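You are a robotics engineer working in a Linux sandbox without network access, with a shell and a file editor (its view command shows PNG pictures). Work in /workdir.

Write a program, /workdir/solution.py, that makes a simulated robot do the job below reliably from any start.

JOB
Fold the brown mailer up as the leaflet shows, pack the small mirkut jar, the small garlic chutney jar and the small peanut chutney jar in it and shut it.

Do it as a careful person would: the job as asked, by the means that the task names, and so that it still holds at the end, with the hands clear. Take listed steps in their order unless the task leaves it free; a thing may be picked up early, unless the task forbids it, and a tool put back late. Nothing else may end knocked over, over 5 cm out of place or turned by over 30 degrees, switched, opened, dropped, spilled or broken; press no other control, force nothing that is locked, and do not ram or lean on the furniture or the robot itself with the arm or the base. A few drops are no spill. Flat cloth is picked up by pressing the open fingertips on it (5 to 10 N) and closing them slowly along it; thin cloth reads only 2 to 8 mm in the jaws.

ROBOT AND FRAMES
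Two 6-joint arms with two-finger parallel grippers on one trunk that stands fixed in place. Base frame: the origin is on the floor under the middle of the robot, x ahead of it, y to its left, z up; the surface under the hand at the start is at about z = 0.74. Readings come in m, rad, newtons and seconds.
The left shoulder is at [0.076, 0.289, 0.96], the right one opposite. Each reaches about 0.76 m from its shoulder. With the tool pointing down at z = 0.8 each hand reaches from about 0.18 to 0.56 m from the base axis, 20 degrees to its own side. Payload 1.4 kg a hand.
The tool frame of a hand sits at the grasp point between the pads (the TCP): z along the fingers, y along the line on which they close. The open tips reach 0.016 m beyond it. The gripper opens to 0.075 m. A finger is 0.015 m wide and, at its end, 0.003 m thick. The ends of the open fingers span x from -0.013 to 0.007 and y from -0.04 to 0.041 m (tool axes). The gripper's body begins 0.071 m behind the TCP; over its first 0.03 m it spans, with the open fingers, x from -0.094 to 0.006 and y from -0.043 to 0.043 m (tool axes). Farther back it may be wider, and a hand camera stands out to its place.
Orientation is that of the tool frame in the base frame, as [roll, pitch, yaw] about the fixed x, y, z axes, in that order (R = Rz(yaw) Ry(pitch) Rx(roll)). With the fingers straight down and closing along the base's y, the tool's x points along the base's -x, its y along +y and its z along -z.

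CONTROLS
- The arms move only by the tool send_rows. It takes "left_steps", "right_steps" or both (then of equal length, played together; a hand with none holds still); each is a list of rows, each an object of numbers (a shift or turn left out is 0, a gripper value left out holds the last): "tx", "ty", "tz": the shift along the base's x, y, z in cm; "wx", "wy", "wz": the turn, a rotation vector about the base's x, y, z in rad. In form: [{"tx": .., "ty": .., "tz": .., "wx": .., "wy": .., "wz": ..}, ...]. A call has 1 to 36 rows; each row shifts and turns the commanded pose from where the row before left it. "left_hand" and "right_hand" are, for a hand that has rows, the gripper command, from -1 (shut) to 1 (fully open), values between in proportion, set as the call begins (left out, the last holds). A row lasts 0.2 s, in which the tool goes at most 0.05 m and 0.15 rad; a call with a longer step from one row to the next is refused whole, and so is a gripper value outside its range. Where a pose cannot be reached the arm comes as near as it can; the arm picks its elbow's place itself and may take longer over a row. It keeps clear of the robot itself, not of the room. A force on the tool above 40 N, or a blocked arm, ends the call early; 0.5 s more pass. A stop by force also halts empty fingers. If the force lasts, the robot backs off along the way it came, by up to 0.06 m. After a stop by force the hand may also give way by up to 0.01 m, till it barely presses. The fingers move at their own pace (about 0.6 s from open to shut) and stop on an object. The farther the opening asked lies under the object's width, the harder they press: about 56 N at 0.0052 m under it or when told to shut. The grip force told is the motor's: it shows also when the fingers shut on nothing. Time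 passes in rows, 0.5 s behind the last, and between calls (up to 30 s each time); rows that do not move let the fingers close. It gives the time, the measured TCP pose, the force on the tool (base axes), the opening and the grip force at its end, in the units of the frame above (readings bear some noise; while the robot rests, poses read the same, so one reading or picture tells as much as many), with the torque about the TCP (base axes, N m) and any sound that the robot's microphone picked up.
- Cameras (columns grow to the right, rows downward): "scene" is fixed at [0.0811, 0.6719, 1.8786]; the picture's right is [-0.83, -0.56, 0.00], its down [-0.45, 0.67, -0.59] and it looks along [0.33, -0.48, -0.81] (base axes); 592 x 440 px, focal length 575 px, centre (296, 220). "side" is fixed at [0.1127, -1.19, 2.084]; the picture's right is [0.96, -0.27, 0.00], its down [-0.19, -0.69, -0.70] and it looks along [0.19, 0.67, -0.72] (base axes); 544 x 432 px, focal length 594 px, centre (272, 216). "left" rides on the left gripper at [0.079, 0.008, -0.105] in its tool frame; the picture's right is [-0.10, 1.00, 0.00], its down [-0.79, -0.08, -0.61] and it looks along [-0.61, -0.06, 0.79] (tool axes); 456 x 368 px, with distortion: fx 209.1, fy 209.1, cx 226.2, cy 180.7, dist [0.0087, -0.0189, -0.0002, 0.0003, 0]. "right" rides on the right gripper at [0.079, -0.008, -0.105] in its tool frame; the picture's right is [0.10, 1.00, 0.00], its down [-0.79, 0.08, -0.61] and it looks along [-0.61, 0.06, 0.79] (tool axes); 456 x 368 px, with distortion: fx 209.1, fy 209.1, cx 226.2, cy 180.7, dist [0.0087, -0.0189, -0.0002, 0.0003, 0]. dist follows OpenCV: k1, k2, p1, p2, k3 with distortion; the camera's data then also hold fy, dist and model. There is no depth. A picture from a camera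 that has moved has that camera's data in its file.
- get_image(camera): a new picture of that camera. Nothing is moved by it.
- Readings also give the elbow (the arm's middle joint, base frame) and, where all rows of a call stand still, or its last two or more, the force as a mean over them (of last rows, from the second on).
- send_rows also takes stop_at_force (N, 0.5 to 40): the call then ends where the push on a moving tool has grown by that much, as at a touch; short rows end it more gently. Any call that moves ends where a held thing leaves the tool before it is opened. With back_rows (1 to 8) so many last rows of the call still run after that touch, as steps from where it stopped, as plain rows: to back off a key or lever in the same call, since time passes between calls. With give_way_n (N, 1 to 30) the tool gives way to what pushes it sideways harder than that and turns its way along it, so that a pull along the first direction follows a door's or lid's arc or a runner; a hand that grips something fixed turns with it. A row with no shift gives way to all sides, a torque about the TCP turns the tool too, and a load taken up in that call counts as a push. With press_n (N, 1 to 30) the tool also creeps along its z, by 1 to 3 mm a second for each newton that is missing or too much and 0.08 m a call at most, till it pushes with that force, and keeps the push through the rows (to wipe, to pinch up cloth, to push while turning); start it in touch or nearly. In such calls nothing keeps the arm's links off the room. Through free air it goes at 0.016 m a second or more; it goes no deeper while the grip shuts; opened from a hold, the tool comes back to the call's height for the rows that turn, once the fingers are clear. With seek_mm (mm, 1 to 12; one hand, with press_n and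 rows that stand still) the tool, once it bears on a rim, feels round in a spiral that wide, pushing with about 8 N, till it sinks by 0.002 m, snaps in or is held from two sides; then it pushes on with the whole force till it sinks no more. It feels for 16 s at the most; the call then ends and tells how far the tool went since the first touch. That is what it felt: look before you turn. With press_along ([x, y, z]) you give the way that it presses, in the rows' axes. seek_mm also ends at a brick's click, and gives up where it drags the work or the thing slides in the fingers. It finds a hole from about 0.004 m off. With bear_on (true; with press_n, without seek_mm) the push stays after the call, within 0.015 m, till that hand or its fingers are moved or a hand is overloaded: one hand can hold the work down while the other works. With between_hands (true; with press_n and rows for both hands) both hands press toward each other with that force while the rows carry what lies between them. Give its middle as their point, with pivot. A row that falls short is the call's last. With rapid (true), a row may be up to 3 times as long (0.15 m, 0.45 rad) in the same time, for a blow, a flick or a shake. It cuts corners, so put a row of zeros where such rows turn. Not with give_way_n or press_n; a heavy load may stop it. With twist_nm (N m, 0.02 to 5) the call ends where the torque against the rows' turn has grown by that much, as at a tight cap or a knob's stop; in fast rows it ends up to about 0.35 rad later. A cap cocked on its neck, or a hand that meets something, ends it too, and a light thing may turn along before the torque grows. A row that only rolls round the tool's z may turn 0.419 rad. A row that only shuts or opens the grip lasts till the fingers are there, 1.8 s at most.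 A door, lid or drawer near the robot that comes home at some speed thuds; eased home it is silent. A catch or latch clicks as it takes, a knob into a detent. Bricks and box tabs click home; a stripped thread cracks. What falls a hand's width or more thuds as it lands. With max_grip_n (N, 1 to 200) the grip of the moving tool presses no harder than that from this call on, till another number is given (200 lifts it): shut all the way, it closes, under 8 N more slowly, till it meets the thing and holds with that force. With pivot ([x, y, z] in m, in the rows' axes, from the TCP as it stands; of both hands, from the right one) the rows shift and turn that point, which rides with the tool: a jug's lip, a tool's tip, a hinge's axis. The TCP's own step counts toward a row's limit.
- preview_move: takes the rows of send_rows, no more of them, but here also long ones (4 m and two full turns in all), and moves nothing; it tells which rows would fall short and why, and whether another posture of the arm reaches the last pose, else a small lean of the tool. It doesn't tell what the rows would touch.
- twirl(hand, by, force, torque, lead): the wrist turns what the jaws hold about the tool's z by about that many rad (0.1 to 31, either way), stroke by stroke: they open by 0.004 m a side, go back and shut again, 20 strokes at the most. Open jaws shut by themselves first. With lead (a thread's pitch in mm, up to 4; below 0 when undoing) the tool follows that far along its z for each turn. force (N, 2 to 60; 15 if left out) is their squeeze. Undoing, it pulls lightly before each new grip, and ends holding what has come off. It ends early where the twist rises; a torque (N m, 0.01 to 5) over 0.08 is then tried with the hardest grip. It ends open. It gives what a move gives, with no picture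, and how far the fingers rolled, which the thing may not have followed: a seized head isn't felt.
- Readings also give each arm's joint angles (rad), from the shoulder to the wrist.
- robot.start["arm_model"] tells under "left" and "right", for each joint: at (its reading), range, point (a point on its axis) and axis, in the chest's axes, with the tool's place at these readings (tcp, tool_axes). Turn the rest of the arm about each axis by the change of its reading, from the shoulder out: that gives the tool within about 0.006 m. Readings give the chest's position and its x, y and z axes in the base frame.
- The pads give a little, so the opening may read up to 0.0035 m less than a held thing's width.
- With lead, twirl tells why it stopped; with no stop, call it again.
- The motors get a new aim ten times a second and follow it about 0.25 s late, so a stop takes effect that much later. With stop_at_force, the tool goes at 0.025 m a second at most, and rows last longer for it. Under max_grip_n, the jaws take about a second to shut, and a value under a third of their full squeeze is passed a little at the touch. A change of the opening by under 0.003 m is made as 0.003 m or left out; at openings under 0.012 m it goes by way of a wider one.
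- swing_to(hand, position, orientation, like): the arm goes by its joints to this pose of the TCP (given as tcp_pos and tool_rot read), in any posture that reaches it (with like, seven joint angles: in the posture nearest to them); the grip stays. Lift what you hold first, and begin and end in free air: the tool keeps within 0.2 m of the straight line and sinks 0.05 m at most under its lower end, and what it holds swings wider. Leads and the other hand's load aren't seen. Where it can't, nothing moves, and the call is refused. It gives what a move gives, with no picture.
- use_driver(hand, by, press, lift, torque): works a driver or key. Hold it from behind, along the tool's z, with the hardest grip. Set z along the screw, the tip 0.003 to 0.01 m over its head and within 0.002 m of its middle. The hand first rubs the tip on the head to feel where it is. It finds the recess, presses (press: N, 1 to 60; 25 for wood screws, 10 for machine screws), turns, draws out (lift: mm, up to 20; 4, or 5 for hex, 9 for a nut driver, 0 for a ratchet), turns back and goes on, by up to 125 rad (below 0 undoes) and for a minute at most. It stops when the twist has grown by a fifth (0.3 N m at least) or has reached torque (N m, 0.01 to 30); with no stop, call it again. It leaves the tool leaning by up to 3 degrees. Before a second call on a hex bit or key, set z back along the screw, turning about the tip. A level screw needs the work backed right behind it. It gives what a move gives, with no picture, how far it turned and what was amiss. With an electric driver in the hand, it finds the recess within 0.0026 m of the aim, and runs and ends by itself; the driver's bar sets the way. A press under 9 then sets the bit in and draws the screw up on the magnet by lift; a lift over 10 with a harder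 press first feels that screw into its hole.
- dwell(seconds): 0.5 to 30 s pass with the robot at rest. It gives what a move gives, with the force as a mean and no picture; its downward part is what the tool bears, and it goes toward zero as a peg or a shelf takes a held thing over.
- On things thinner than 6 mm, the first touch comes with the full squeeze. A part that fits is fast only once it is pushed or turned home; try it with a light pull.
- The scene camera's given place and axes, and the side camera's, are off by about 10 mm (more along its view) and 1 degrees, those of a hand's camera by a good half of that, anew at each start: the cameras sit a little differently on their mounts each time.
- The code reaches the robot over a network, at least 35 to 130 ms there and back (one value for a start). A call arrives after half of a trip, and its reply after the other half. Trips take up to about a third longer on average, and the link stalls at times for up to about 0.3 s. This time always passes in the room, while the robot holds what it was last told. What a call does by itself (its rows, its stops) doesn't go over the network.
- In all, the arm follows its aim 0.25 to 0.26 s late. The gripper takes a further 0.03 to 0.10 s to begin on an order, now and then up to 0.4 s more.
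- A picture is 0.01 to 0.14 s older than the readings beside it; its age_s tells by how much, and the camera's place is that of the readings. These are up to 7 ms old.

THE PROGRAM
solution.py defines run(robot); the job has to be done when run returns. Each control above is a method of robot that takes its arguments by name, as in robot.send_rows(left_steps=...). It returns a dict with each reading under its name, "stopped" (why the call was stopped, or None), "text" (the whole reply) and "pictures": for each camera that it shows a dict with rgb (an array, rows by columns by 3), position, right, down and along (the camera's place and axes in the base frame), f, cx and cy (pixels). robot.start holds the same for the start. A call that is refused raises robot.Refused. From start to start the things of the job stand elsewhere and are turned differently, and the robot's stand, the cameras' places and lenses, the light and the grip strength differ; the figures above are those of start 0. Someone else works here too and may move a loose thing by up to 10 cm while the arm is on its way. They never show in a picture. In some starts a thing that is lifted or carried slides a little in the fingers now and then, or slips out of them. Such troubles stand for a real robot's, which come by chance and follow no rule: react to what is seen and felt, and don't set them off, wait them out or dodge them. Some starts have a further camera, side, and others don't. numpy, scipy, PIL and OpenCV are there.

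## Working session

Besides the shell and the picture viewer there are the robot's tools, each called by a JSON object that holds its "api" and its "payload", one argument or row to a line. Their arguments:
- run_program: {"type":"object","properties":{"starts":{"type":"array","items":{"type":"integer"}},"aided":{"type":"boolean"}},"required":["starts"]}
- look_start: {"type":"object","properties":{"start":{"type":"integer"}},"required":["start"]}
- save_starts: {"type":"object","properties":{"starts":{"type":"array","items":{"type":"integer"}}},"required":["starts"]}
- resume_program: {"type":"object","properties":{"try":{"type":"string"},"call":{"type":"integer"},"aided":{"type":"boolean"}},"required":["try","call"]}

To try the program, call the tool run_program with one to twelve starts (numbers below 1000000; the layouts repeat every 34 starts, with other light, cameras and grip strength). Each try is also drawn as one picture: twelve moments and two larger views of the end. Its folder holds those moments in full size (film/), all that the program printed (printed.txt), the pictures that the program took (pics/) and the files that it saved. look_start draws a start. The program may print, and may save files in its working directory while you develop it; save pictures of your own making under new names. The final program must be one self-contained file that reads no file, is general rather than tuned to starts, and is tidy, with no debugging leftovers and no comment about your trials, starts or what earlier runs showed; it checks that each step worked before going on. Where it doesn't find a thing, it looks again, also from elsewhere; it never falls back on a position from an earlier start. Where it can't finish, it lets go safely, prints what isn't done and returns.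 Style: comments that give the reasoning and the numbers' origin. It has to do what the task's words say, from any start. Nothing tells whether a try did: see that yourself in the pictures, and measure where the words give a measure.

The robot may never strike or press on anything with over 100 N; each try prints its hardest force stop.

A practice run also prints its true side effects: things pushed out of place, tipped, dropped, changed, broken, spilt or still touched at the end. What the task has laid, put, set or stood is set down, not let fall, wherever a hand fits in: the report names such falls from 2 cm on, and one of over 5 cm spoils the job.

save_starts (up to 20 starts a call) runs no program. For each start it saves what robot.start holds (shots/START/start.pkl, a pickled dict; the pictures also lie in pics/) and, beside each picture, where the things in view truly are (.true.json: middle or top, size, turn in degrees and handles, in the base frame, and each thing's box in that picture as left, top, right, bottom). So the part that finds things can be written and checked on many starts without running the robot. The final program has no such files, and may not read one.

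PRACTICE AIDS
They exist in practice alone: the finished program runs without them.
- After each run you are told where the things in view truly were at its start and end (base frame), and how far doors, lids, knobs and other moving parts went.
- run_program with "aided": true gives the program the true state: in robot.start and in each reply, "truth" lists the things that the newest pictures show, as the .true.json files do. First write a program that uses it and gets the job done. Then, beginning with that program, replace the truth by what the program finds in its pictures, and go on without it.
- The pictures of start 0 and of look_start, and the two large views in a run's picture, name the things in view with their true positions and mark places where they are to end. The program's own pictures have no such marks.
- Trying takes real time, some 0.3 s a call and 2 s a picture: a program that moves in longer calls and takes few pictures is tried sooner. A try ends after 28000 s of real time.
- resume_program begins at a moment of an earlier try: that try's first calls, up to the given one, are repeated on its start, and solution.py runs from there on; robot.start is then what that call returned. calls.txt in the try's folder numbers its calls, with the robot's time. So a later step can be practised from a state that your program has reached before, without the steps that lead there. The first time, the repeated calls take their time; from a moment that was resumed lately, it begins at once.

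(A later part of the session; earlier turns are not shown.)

```bash
cd /workdir; cat src/e_setup.py; cat tools/dbg.py tools/mk.sh tools/lg.py
```

```text
# ---------------------------------------------------------------- calibration

def sign(arm):
    return 1 if arm.side == 'left' else -1


def parked(arm):
    """A high pose beside the work, clear of the other arm."""
    return hand((0.27, sign(arm) * 0.46, 0.97), heading=sign(arm) * 25)


def park(rig, *arms):
    rig.swing({arm: parked(arm) for arm in arms or rig.arms.values()}, hold=1, gaps=dict.fromkeys(arms, MAX_GAP))


def find_blank(rig):
    """The flat blank's pose, to within some centimetres."""
    def best(cameras):
        return max((search_blank(rig.look(camera)) for camera in cameras), key=lambda found: found[1])
    box, share = best([*rig.fixed, 'left'])
    for y in (0.3, 0.05, 0.5):
        if share > 0.55:
            break
        rig.swing({rig.left: hand((0.32, y, 0.97), 0, 12), rig.right: parked(rig.right)}, hold=2)
        box, share = max((box, share), best([*rig.fixed, 'left']), key=lambda found: found[1])
    if share < 0.4:
        raise Unfinished('the flat mailer is not to be seen')
    return box


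def viewpoints(arm, box):
    """Poses from which the hand's camera sees most of the blank, with every joint in
    a different place each time, so that their errors can be told apart."""
    s, shoulder = sign(arm), arm.pivots[0]
    middle = apply(box, mm(30, 0, 0))
    bearing = np.clip(arm.bearing(middle), -50, 50)  # farther round, the arm would meet the trunk
    far = np.clip(np.linalg.norm((middle - shoulder)[:2]), 0.33, 0.47)
    for swing, radius, height, heading, lean, spin in (
            (0, far - 0.06, 0.17, 0, 0, 0), (22, far, 0.10, -70, 15, 0), (12, far + 0.03, 0.09, -30, 35, 70),
            (-3, far + 0.05, 0.10, 0, 25, -60), (-14, far - 0.03, 0.12, 30, 15, 20), (5, far - 0.12, 0.11, -10, 10, 0)):
        point = np.r_[shoulder[:2] + radius * np.array(cs(bearing + s * swing)), TABLE + height]
        yield hand(point, bearing + s * heading, lean, s * spin)


def calibrate_arm(rig, arm, box):
    """Fit the arm's errors to sightings of the blank from several postures.

    Returns the pictures, or None if the sightings are too few or disagree, as they do
    when the blank is moved meanwhile.
    """
    views, arm.sightings = [], []
    for T in viewpoints(arm, box):
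        if arm.ease(T) < 0:
            continue
        try:
            rig.swing({arm: T}, hold=2, gaps={arm: MAX_GAP})
        except Blocked:
            continue
        view = rig.look(arm.side)
        seen, _ = search_blank(view, yaw_of(box) + np.arange(-12, 13, 3))
        sighting = sight_blank(view, box, box @ inverse(seen) @ view.T)
        if sighting:
            view.T = sighting[0]
            views.append(view)
            arm.sightings.append((arm.reading, arm.q, *sighting))
            arm.calibrate()
    park(rig, arm)
    if len(views) < 4:
        return None
    arm.mount = sight_fingers(views, arm.mount)
    return views if arm.calibrate() < 0.005 else None


def calibrate(rig, box):
    """Bring both arms into one frame by the flat blank, which lies near `box`.

    Returns the blank's pose in that frame and the hands' pictures, or None.
    """
    park(rig)
    views = []
    for arm in rig.arms.values():
        more = calibrate_arm(rig, arm, box)
        if more is None:
            return None
        views += more
    # What the errors of both feet have in common is an error of `box`.
    feet = np.array([apply(arm.foot(arm.errors), arm.pivots[0]) for arm in rig.arms.values()])
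    given = np.array([arm.pivots[0] for arm in rig.arms.values()])
    across = feet[0] - feet[1]
    shift = pose(p=(given - feet).mean(0) * [1, 1, 0]) @ about(feet.mean(0), exp(Z * np.arctan2(across[0], across[1])))
    for arm in rig.arms.values():
        arm.sightings = [(reading, q, shift @ seen, weight) for reading, q, seen, weight in arm.sightings]
        arm.calibrate()
    for view in views:
        view.T = shift @ view.T
    return shift @ box, views


# ---------------------------------------------------------------- making room

def paint(polygons):
    """The cells of the map that these polygons cover."""
    canvas = np.zeros(GROUND.shape[:2], 'u1')
    for polygon in polygons:
        cv2.fillPoly(canvas, [(16 * cells(polygon) + 0.5).astype('i')], 1, shift=4)
    return canvas > 0


def distances(free):
    """For each cell, how far it lies inside the free area (below 0: outside)."""
    inside, outside = (cv2.distanceTransform(m.astype('u1'), cv2.DIST_L2, 5) for m in (free, ~free))
    return (inside - outside) * np.float32(CELL)


def clearance(room, poses, points):
    return np.nan_to_num(sample(room, cells([apply(T, points) for T in poses])), nan=-1).min()


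def apart(A, B):
    """The distance between two poses on the table; a radian counts as 0.15 m, the reach of a flap."""
    step = offset(A, B)
    return np.linalg.norm(step[:2]) + 0.15 * abs(step[5])


def stations(way, step=0.03):
    """Poses along a way, `step` apart at most."""
    poses = [way[0]]
    for A, B in zip(way, way[1:]):
        n = int(apart(A, B) / step) + 1
        poses += [blend(A, B, (k + 1) / n) for k in range(n)]
    return poses


# Where both hands reach the folds, as x, y and yaw: the best place, and the least and the most
# that will do. Up to the ears the mailer may lie nearer; later the arms would meet the deck.
EARLY = (0.39, 0.12, 4), (0.335, 0.07, -2), (0.432, 0.145, 13)
LATE = (0.42, 0.12, 3), (0.403, 0.085, -4), (0.438, 0.148, 10)
# What the right hand sweeps low over the table beside the mailer, with 20 mm to spare for its drift.
WORK_AREA = np.array([mm(x, y, 0) for x, y in ((-220, 0), (-220, -315), (60, -315), (130, -270), (130, -175), (310, -175), (310, 0))])


class Table:
    """The free part of the table, as the hands' cameras have seen it."""

    def __init__(self, views, box, tray):
        green = np.max([view.chart(view.green()) for view in views], 0) > 0.6
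        green = cv2.morphologyEx(green.astype('u1'), cv2.MORPH_OPEN, np.ones((3, 3)))
        free = (green > 0) | paint(faces(box, {}) + [apply(tray, TRAY_RIM * 1.1)])
        self.free = cv2.morphologyEx(free.astype('u1'), cv2.MORPH_CLOSE, np.ones((7, 7))) > 0
        self.edge = GROUND[0, np.argmax(green.sum(0) > 20), 0]
        # The blank may hang over the front edge, as far as the robot's deck. The table
        # next to the robot is bare, also where no picture shows it.
        x, y = GROUND[..., 0], GROUND[..., 1]
        self.room = distances(self.free | (x > 0.14) & (x < max(0.4, self.edge + 0.05)) & (y > -0.3))

    def work_place(self, window):
        """The window's best place, as near as the table's edge and, for the flat blank, the leaflet allow."""
        x, y, yaw = window[0]
        x = max(x, self.edge + 0.085)
        while window is EARLY and x > 0.345 and clearance(self.room, [on_table(x, y, yaw)], EDGE_POINTS) < 0.008:
            x -= 0.005
        return on_table(x, y, yaw)

    def blank_way(self, box, goal, tray=None):
        """The way for the flat blank, straight or by one detour, that keeps clearest."""
        room = self.room if tray is None else np.minimum(self.room, distances(~paint([apply(tray, TRAY_RIM)])))
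        ways = [[box, goal]] + [[box, on_table(*blend(box, goal, t)[:2, 3] + [dx, 0], yaw_of(blend(box, goal, u))), goal]
                                for t in (0, 0.5, 1) for u in (0, 0.5, 1) for dx in (0, -0.025, 0.025)]
        return max(ways, key=lambda way: min(clearance(room, stations(way), EDGE_POINTS[::3]), 0.008)
                   - 0.02 * sum(map(apart, way, way[1:])) - 0.001 * len(way))

    def tray_places(self, tray, way, foot):
        """Places for the tray, the nearest first, where it is out of the way of the blank and the
        hands and its jars are in easy reach of the arm whose foot is given."""
        blank = [paint(faces(T, {})) for T in stations(way)]
        table, before = distances(self.free), distances(~blank[0])
        after = np.minimum(distances(~np.any(blank, 0)) - 0.015, distances(~paint([apply(way[-1], WORK_AREA)])))
        rim = np.linspace(TRAY_RIM, np.roll(TRAY_RIM, 1, 0), 4).reshape(-1, 3)
        ends = np.array([mm(82, 0, 0), mm(-82, 0, 0)])
        least = min(0.005, clearance(np.minimum(table, before), [tray], rim))
        steps = np.arange(-0.24, 0.241, 0.015)
        moves = np.stack(np.meshgrid(steps, steps, np.arange(-90, 91, 10)), -1).reshape(-1, 3)
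        for dx, dy, dyaw in moves[np.argsort(np.hypot(*moves.T[:2]) + 0.002 * np.abs(moves[:, 2]))]:
            T = on_table(tray[0, 3] + dx, tray[1, 3] + dy, yaw_of(tray) + dyaw)
            jars = apply(T, ends)
            # A jar has to go into the box at a lean under 28 degrees, with which an arm reaches 0.55 m.
            if (jars[:, 0].min() > min(0.32, apply(tray, ends)[:, 0].min() - 1e-3)
                    and np.linalg.norm((jars - foot)[:, :2], axis=1).max() < 0.54
                    and clearance(after, [T], rim) > 0 and clearance(table, [T], rim) >= least
                    and clearance(np.minimum(table, before), stations([tray, T]), rim) > least - 0.005):
                yield T


# ---------------------------------------------------------------- sliding things

class Handle:
    """How a thing is taken to slide it: tool poses in its frame, the best first, the
    opening on the way there, the opening that holds it, and the push down on it (N)."""

    def __init__(self, grips, open_gap, gap, press):
        self.grips, self.open_gap, self.gap, self.press = grips, open_gap, gap, press

    def choose(self, arms, way):
        """The arm and the grip that serve best for the whole way, or None."""
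        best, choice = 0.03, None
        for rank, grip in enumerate(self.grips):
            for arm in arms:
                worst = 0.35 - 0.15 * rank / len(self.grips)  # more room in the joints than that is no gain
                for T in [raised(way[0], 70), raised(way[-1], 70), *stations(way, 0.12)]:
                    if worst > best:
                        worst = min(worst, arm.ease(T @ grip))
                if worst > best:
                    best, choice = worst, (arm, grip)
        return choice


# Fingertips slip on card as easily as card does on the table, so their corners go into
# the two slots beside one crease, 5.5 mm wide and 36 to 84 mm apart, and spread there.
SLOTS = Handle([hand(mm(0, s * 91.7 - np.sign(heading), 0.6), heading, lean, at=mm(7.3, 0, 16))
                for lean in (30, 22, 38) for s in (1, -1) for heading in (90, -90)], 0.058, MAX_GAP, 6)
# The tray is pinched by its rim, best at a long side, where the friction's lever is short.
RIM = Handle([on_table(0, 0, yaw) @ pose(p=-TABLE * Z) @ hand(mm(x, y, 5), heading, lean, side=side, at=mm(7.3, 0, 16))
              for x, y, yaws in ((0, 58.5, (0, 180)), (41, 58.5, (0, 180)), (-41, 58.5, (0, 180)), (0, 133.5, (90, -90)))
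              for side in (0, 12, -12) for lean in (10, 25, 40) for yaw in yaws for heading in (0, 180)], 0.026, 0, 1)


def slide(rig, arms, handle, plan, place, find, within):
    """Slide the thing at `place` along plan(place) until it is `within` that way's end.

    find(view, place) tells from a picture where it is. Returns its pose.
    """
    for _ in range(5):
        way = plan(place)
        if apart(place, way[-1]) < within:
            break
        # If no grip lasts the whole way, go a part of it.
        while not (choice := handle.choose(arms, way)):
            if apart(way[0], way[-1]) < 0.02:
                raise Unfinished('a thing to be slid is out of reach')
            way = way[:2] if len(way) > 2 else [place, blend(*way, 0.5)]
        arm, grip = choice
        rig.swing({other: parked(other) for other in rig.arms.values()} | {arm: raised(place @ grip, 130)}, gaps={arm: handle.open_gap})
        rig.move({arm: raised(place @ grip, 60)}, speed=0.12)
        rig.settle(arm)
        place = find(rig.look(arm.side), place)
        if apart(place, way[0]) < 0.025:  # else it has been moved meanwhile
            drag(rig, arm, handle, [T @ grip for T in stations([place, *way[1:]])])
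            place = find(rig.look(arm.side), way[-1])
        rig.move({arm: raised(arm.aim, 70)})
        note('slid', arm)
    return place


def drag(rig, arm, handle, path):
    rig.move({arm: raised(path[0], 16)}, speed=0.08)
    rig.settle(arm, within=0.001)
    rig.move({arm: path[0]}, speed=0.04)
    arm.load = np.r_[arm.load[:2], -handle.press]
    rig.move({arm: path[0]}, speed=0.04, hold=1)
    note('down', arm)
    rig.grip({arm: handle.gap}, max_grip_n=45, hold=4)
    note('held', arm)
    for T in path[1:]:
        rig.move({arm: T}, speed=0.07)
        arm.load = np.r_[np.clip(arm.effort[:2], -7, 7), -handle.press]
        note('drag', arm)
    # The wrist is soft about the fingers' axis: turn on by what it has given.
    rig.move({arm: nudged(path[-1], np.r_[np.zeros(5), offset(path[-1], arm.tool)[5]])}, speed=0.05, hold=1)
    end, arm.load = arm.tool, np.zeros(3)
    rig.move({arm: end}, speed=0.05)
    rig.move({arm: [end, raised(end, 70)]}, speed=0.1, hold=1, gaps={arm: handle.open_gap})


def note(tag, *arms):
    pass


# ---------------------------------------------------------------- DEV ONLY
import pickle, os, time
np.set_printoptions(precision=1,suppress=True,linewidth=200)
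SH={'front wall':'F','back wall':'B','right front ear':'rfe','left front ear':'lfe','right back ear':'rbe','left back ear':'lbe','right outer wall':'rO','right wall top':'rT','right inner wall':'rI','left outer wall':'lO','left wall top':'lT','left inner wall':'lI','lid':'L','right lid wing':'rW','left lid wing':'lW','tuck flap':'T'}
LONG={'F':'front','B':'back','rfe':'right front ear','lfe':'left front ear','rbe':'right back ear','lbe':'left back ear','rO':'right outer','rT':'right rim','rI':'right inner','lO':'left outer','lT':'left rim','lI':'left inner','L':'lid','rW':'right wing','lW':'left wing','T':'tuck'}
class G: n=0; gauge=np.eye(4); ang={}; seen={}
_take=Rig.take
def take(self,reply):
    _take(self,reply)
    for t in reply.get('truth',[]): G.seen[t['name']]=t
    extra={k:v for k,v in reply.items() if not any(k.endswith(e) for e in ('stopped','so far','text','_pos','_rot','force','moment','_gap','angles','elbow','z of','position','axes','truth','pictures','arm_model')) and k!='t'}
    if extra: print('   extra',extra)
    if reply.get('stopped'): print('   STOP',reply['stopped'])
Rig.take=take
def truth(rig): return {t['name']:t for t in rig.reply.get('truth',[])}
def true_box(rig):
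    m=truth(rig).get('brown mailer') or G.seen['brown mailer']; return G.gauge@on_table(*m['centre'][:2],m['yaw']+90)
def true_angles(rig): return {LONG[v]:G.seen['brown mailer '+k]['now'] for k,v in SH.items() if 'brown mailer '+k in G.seen}
def say(rig,tag='',*arms,box=None):
    T=truth(rig); o=f"[{rig.reply['t']:.0f}] {tag}: "
    if 'brown mailer' in T: m=T['brown mailer']; o+=f"({m['centre'][0]*1e3:.0f},{m['centre'][1]*1e3:.0f},{m['centre'][2]*1e3-741:.0f}) y{m['yaw']+90:.0f} t{m['tilt']} "
    o+=' '.join(f"{v}{'=' if 'brown mailer '+k in T else '~'}{G.seen['brown mailer '+k]['now']:.0f}" for k,v in SH.items() if 'brown mailer '+k in G.seen and abs(G.seen['brown mailer '+k]['now'])>1.5 and v not in getattr(G,'hide',()))
    for a in arms:
        b=true_box(rig) if box is None else box; e=offset(a.aim,a.tool); Rb=b[:3,:3]
        o+=f"\n    {a.side[0]} tip{apply(inverse(b)@a.tool,[0,0,TIP])*1e3} lag{a.lag@Rb*1e3}{np.degrees(e[3:]@Rb).round()} E{a.effort@Rb} g{a.gap*1e3:.1f}"
    print(o)
def snap(rig,tag,cams=('scene','side','left','right'),box=None):
    out={};Ts={}
    for c in cams:
        if c not in rig.fixed and c not in rig.arms: continue
        r=rig.robot.get_image(camera=c); out[c]=r['pictures'][c]; Ts[c]=rig.fixed[c] if c in rig.fixed else rig.arms[c].tool@rig.arms[c].mount
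        if 'truth' in r:
            rig.reply['truth']=r['truth']
            for t in r['truth']: G.seen[t['name']]=t
    d=dict(pics=out,Ts=Ts,last={k:v for k,v in rig.reply.items() if k!='pictures'},tools={s:(a.tool,a.gap) for s,a in rig.arms.items()},gauge=G.gauge,ang=true_angles(rig))
    if box is not None: d['centre']=box[:3,3]+[0,0,.04]; d['box']=box
    elif G.seen: d['box']=true_box(rig)
    pickle.dump(d,open(f'snap_{G.n:02d}_{tag.replace(" ","_")}.pkl','wb')); G.n+=1
def startno(): return os.getcwd().split('start')[-1].split('_')[0]
def begin(robot):
    robot=Counted(robot); rig=Rig(robot); rig.take(robot.start); G.rig=rig
    for t in robot.start.get('truth',[]): G.seen[t['name']]=t
    return rig
def regauge(rig,box):
    G.gauge=np.eye(4); G.gauge=box@inverse(true_box(rig)); print('gauge',offset(box,inverse(G.gauge)@box)*[1e3,1e3,1e3,57,57,57])
    for a in rig.arms.values(): print(' ',a.side,len(a.sightings),np.degrees(a.errors[:6]),a.errors[6:9]*1e3,np.degrees(a.errors[9:]))
def err(A,B): e=offset(A,B); return np.r_[e[:2]*1e3,(np.degrees(e[5])+90)%180-90]
_cal=Arm.calibrate
def _cal2(self):
    self.worst=_cal(self); return self.worst
Arm.calibrate=_cal2

_cf=Arm.joints_for
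def joints_for(self,T,q):
    o=_cf(self,T,q); G.miss=max(getattr(G,'miss',0),o[1]); return o
Arm.joints_for=joints_for
_mv=Rig.move
def move(self,*a,**k):
    G.miss=0; o=_mv(self,*a,**k)
    if G.miss>0.002: print(f'   MISS {G.miss*1e3:.0f} mm')
    return o
Rig.move=move


# ---- collision cloud of a hand (tool frame) and arm
from scipy.spatial import cKDTree, ConvexHull
def _hull(P,step=.006):
    P=np.array(P,float)/1e3; out=[]
    for s in ConvexHull(P).simplices:
        a,b,c=P[s]; n=int(max(np.linalg.norm(b-a),np.linalg.norm(c-a),np.linalg.norm(c-b))/step)+1
        out+=[a+(b-a)*i/n+(c-a)*j/n for i in range(n+1) for j in range(n+1-i)]
    return np.unique(np.round(np.array(out)/.002),axis=0)*.002
_F=_hull([(x,y,z) for x0,x1,t,z in((-6,7,2.7,16),(-25,7,7.4,-11),(-41,7,17,-34),(-55,7,21,-46),(-94,7,23,-64)) for x in(x0,x1) for y in(0,t)])
_c=[(np.cos(a),np.sin(a)) for a in np.arange(0,6.28,.524)]
_B=np.vstack([_hull([(x,y,z) for x in(-94,6) for y in(-45,45) for z in(-68,-101)]),_hull([(-44+34*c,34*s,z) for c,s in _c for z in(-101,-200)]),
   _hull([(x,y,z) for x in(72,98) for y in(-20,20) for z in(-97,-124)]),_hull([(x,y,z) for x in(0,80) for y in(-6,6) for z in(-110,-124)])])
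def cloud(arm,T,gap,q=None):
    P=apply(T,np.vstack([_B,_F+[0,gap/2,0],(_F+[0,gap/2,0])*[1,-1,1]]))
    if q is not None:
        _,pv,ax=arm.chain(q); j4=apply(T,mm(-44,0,-166)); ex=[]
        for a,b,r in((pv[2],pv[3],.035),(pv[3],j4,.042)):
            u=unit(np.cross(b-a,[.3,.5,.8])); v=np.cross(unit(b-a),u)
            ex+=[a+(b-a)*t+r*(c*u+s*v) for t in np.linspace(-.1,1.1,16) for c,s in _c]
        out=-np.cross(ax[3],unit(j4-pv[3])); v=np.cross(out,ax[3])
        ex+=[j4+out*t+r*(c*ax[3]+s*v) for t,r in((.03,.038),(.045,.038),(.06,.038),(.075,.038),(.088,.038),(.1,.034),(.103,.018)) for c,s in _c]
        P=np.vstack([P,ex])
    return P
def deck(P): return np.maximum(P[:,0]-.15,P[:,2]-.845).min()
def clear(A,B): return cKDTree(A).query(B,distance_upper_bound=.2)[0].min()
_play=Rig.play
def play(self,plans,hold,gaps,options):
    t0=time.process_time(); n=len(next(iter(plans.values()))); worst=(1,0); low=dk=1
    if getattr(G,'check',True):
      for i in sorted(set(list(range(n-1,0,-4)))):
        C=[]
        for a in (self.left,self.right):
            c,q=plans[a][i] if a in plans else (a.command,a.command_q); C.append(cloud(a,c,gaps.get(a,a.gap),q))
            T=a.true(c,q); T[2,3]+=max(0,TABLE-apply(T,[0,0,TIP])[2]); low=min(low,apply(T,_B)[:,2].min()-TABLE)
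        dk=min(dk,deck(C[0]),deck(C[1]))
        d,j=cKDTree(C[0][::3]).query(C[1][::3],distance_upper_bound=.2); k=d.argmin()
        if d[k]<worst[0]: worst=(d[k],i,*[apply(inverse((plans[a][i] if a in plans else (a.command,))[0]),P)*1e3 for a,P in((self.left,C[0][::3][j[k]]),(self.right,C[1][::3][k]))])
      if worst[0]<.008: print(f'   CLOSE hands {worst[0]*1e3:.0f} mm at row {worst[1]}/{n} l{worst[2].round()} r{worst[3].round()}')
      if dk<.02 and getattr(G,'dry',0): print(f'   DECK {dk*1e3:.0f} mm')
      if low<.012: print(f'   LOW body {low*1e3:.0f} mm')
    o=_play(self,plans,hold,gaps,options)
    return o
Rig.play=play

# ---- checkpoints: mark(job,'name') saves; resume('RUN','name') restores when run through resume_program
class Counted:
    def __init__(s,r,n=0): s._r=r; G.calls=n; s.start=r.start; s.Refused=r.Refused
    def __getattr__(s,k):
        f=getattr(s._r,k)
        def g(*a,**kw):
            G.calls+=1; o=f(*a,**kw)
            if k=='preview_move' and 'fall short' in o['text']: print('   SHORT',[(n[:5],v[v.index('('):][:90]) for n,v in o.items() if 'fall short' in n])
            return o
        return g
def mark(rig,name,*state):
    d={k:v for k,v in vars(rig).items() if k not in('robot','arms','left','right')}
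    pickle.dump((d,{s:vars(a) for s,a in rig.arms.items()},state,G.calls,G.gauge,G.seen),open(f'mark_{name}.pkl','wb')); print(f'== {name} call {G.calls}')
def restore(robot,run,name):
    import glob
    d,arms,state,n,G.gauge,G.seen=pickle.load(open(glob.glob(f'/workdir/runs/{run}*/mark_{name}.pkl')[0],'rb'))
    rig=Rig.__new__(Rig); vars(rig).update(d); rig.arms={s:Arm.__new__(Arm) for s in arms}
    for s in arms: vars(rig.arms[s]).update(arms[s])
    for a in rig.arms.values(): a.load=getattr(a,'load',np.zeros(3)); a.lead=getattr(a,'lead',np.zeros(6)); a.limits[2,0]=.35
    rig.left,rig.right=rig.arms.values(); rig.robot=Counted(robot,n)
    if 'truth' in robot.start: rig.reply['truth']=robot.start['truth']
    return (rig,*state)
up=lambda T,z: pose(p=z*Z/1e3)@T
cs=lambda a:(np.cos(np.radians(a)),np.sin(np.radians(a)))

AB={'bottom':'t'}|{v:k for k,v in LONG.items()}
_ff=fit_folds
def fit_folds(views,box,angles,expected):
    box,A=_ff(views,box,angles,expected); rig=G.rig
    if G.seen:
        TA=true_angles(rig); m=G.seen['brown mailer']; TA['bottom']=m['tilt']; tb=true_box(rig); e=err(box,tb@pose(p=mm(-56.5*(1-cs(m['tilt'])[0]),0,0)))
        pickle.dump(dict(pics=dict(G.pics),Ts=dict(zip(('left','right'),[v.T for v in views])),last={},tilt=m['tilt'],ang=TA,box=tb,expected=expected),open(f"snap_{G.n:02d}_{getattr(G,'tag','loc').replace(' ','_')}.pkl",'wb')); G.n+=1
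        G.last=getattr(G,'last',{}); ch=' '.join(f"{AB[k]}{v:.0f}"+(f">{A[k]:.0f}" if abs(A[k]-v)>4.5 else '') for k,v in TA.items() if abs(v-G.last.get(k,0))>3.5 or abs(A[k]-v)>4.5 or k in expected); G.last=TA
        print(f"LOC [{rig.reply['t']:.0f}] {getattr(G,'tag','')}: ({tb[0,3]*1e3:.0f},{tb[1,3]*1e3:.0f},{yaw_of(tb):.0f})"+(f" ERR{e}" if abs(e).max()>3 else ''),ch)
    else: print(f"LOC [{rig.reply['t']:.0f}] {getattr(G,'tag','')}: ({box[0,3]*1e3:.0f},{box[1,3]*1e3:.0f},{yaw_of(box):.0f})",{k:round(float(A[k])) for k in expected})
    return box,A
Job.note=lambda self,tag,*arms: say(self.rig,tag,*arms,box=self.box)
def jmark(job,name): mark(job.rig,name,{k:(vars(v) if k=='table' else v) for k,v in vars(job).items() if k not in('rig','views')})
def jrestore(robot,run,name):
    rig,d=restore(robot,run,name); job=Job.__new__(Job); vars(job).update(d); job.rig=G.rig=rig; job.expected={}
    if 'table' in d: job.table=Table.__new__(Table); vars(job.table).update(d['table'])
    return job
def ang(rig,*k): a=true_angles(rig); return ' '.join(f"{n}={a[LONG[n]]:.1f}" for n in k if LONG[n] in a)

def _nj(self,name,seen):
    if f'small {name} jar' in G.seen: print('   jar err',(seen-apply(G.gauge,np.array(G.seen[f'small {name} jar']['centre'])+[0,0,.022]))*1e3)
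Job.note_jar=_nj
_jc=Job.calibrate
def _jc2(self):
    o=_jc(self); print('cal',[(len(a.sightings),round(float(a.worst)*1e3,1)) for a in self.rig.arms.values()]); regauge(self.rig,self.box); G.views=o; return o
Job.calibrate=_jc2
_ft,_fm=fit_tray,fit_mailer
def fit_tray(views,T):
    T=_ft(views,T); print('   tray',T[:2,3]*1e3,round(yaw_of(T)),'err',err(T,true_tray())); return T
def fit_mailer(views,T,A):
    T=_fm(views,T,A); print('   mailer',T[:2,3]*1e3,round(yaw_of(T)),'err',err(T,true_box(G.rig))); return T
_look=Rig.look
def look(self,camera):
    picture=self.robot.get_image(camera=camera)
    if 'truth' in picture:
        self.reply['truth']=picture['truth']
        for t in picture['truth']: G.seen[t['name']]=t
    picture=picture['pictures'][camera]; G.pics=getattr(G,'pics',{})|{camera:picture}
    v=View(picture,self.fixed[camera] if camera in self.fixed else self.arms[camera].tool@self.arms[camera].mount)
    G.looks=getattr(G,'looks',0)+1; pickle.dump((picture,v.T,dict(G.seen),G.gauge),open(f'look_{G.looks:03d}_{camera}.pkl','wb')); return v
Rig.look=look
_att=Job.attempt
def attempt(self,step,*a):
    n=step.__name__+''.join('_'+getattr(x,'side',x)[0] for x in a[:1]); G.cnt=getattr(G,'cnt',{}); G.cnt[n]=G.cnt.get(n,0)+1
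    jmark(self,n+(str(G.cnt[n]) if G.cnt[n]>1 else '')); return _att(self,step,*a)
Job.attempt=attempt
def whole(job,parts=('make_room','fold_up','pack','close_up','tidy')):
    import traceback
    try:
        for p in parts:
            getattr(job,p)()
            if p=='make_room': cv2.imwrite('free.png',(job.table.free*255).astype('u1').T[::-1,::-1])
            if p in('pack','close_up'): jars(job); G.hide=TRAY
        print('DONE')
    except Exception as e:
        traceback.print_exc(file=open('tb.txt','w')); print('FAILED',repr(e),traceback.extract_tb(e.__traceback__)[-1][1:3])
    print('\n'*1900)
def jars(job):
    b=inverse(true_box(job.rig))@G.gauge
    print('   jars',[(apply(b,t['centre'])*1e3,t.get('tilt')) for k,t in G.seen.items() if k.endswith(' jar') and 'small' in k])

TRAY='F B rfe lfe rbe lbe rO rT rI lO lT lI'.split()
def sync(rig):
    for a in rig.arms.values(): a.resync()
    for a in rig.arms.values(): rig.anchor(a,a.q)
def sync0(rig):
    "after a replay: provoke a stop so that command = measured pose"
    for k in range(6):
        r=rig.robot.send_rows(left_steps=[{'tz':.4}]*3,right_steps=[{'tz':.4,'tx':.1}]*3,stop_at_force=.5); rig.take(r)
        if r['stopped']: break
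    for a in rig.arms.values(): a.resync()
def note(tag,*arms):
    if hasattr(G,'rig'): say(G.rig,tag,*arms)
def true_tray():
    J=np.array([G.seen[f'small {k} jar']['centre'] for k in('mirkut','garlic chutney','peanut chutney')]); c=J.mean(0); d=J[np.argmax(np.linalg.norm(J-c,axis=1))]-c
    return G.gauge@on_table(*c[:2],np.degrees(np.arctan2(d[1],d[0])))
#!/bin/bash
cd /workdir; cat src/*.py tools/dbg.py - > solution.py; python3 -m py_compile solution.py
"lg.py RUN [from [to]] : short log; with from/to (regex) the full log between"
import sys,glob,re
for d in sorted(glob.glob(f'/workdir/runs/{sys.argv[1]}*')):
    L=[l.rstrip() for l in open(d+'/printed.txt') if l.strip()]; print('#####',d.split('/')[-1])
    if len(sys.argv)>2:
        i=next((k for k,l in enumerate(L) if re.search(sys.argv[2],l)),None)
        if i is None: continue
        j=next((k for k,l in enumerate(L) if k>i and len(sys.argv)>3 and re.search(sys.argv[3],l)),len(L)-1); o=''
        for l in L[i:j+1]:
            if l.startswith('   extra') and 'stopped in' in l: continue
            l=re.sub(r'\s+',' ',l).replace('[ ','[').replace('; the commanded pose is now the measured one','').replace(' t0','')
            l=re.sub(r'(lag\[[^]]*\])\[[^]]*\]',r'\1',l); l=re.sub(r'-?\d+\.\d*',lambda m:m.group(0) if l[m.start()-1]=='g' else f'{float(m.group(0)):.0f}',l) if ' tip[' in l else l
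            o+=('' if l.startswith((' l tip',' r tip')) else '\n')+l
        print(o); continue
    o=[]
    for l in L:
        l=re.sub(r'\s+',' ',l).replace('[ ','[').strip()
        if l.startswith('LOC'): l=re.sub(r'LOC \[(\d+)\] (\w*)[^:]*:',lambda m:f"\n{m[1]} {m[2].replace('fold_','')}",l); o.append(l)
        elif l.startswith('STOP'): o.append('<left>' if 'left the tool' in l else '<'+l[16:].split(';')[0][:70]+'>')
        elif l.startswith('extra') and 'out of reach' in l: o.append('<'+l[8:13]+l[l.index('(row'):][:60]+'>')
        elif l.startswith('extra') and 'heard' in l: o.append('<'+l.split("'heard': ")[1][:-1]+'>')
        elif l.startswith(('tray','mailer','jar err')):
            e=[abs(float(x)) for x in re.findall(r'-?\d+\.?\d*',l[l.index('err'):])]; o.append(l[0]+('' if max(e)<5 else l[l.index('err')+3:].replace(' ','',1) if max(e)<60 else '?'))
        elif l.startswith(('FAILED','DONE','cal ','jars','NOT','Not')): o.append(l.replace('array','')[:150])
        elif l.startswith('SHORT'): o.append('SHORT'+l[9]+('b' if 'body' in l else 'j' if 'joint' in l else '?'))
        elif l.startswith('BLOCKED'): o.append(l[:45])
        elif l.startswith(('DECK','CLOSE','LOW','MISS')) and (not o or o[-1][:3]!=l[:3]): o.append(' '.join(l.split()[:3]).replace(' mm',''))
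    print(' '.join(o))
```

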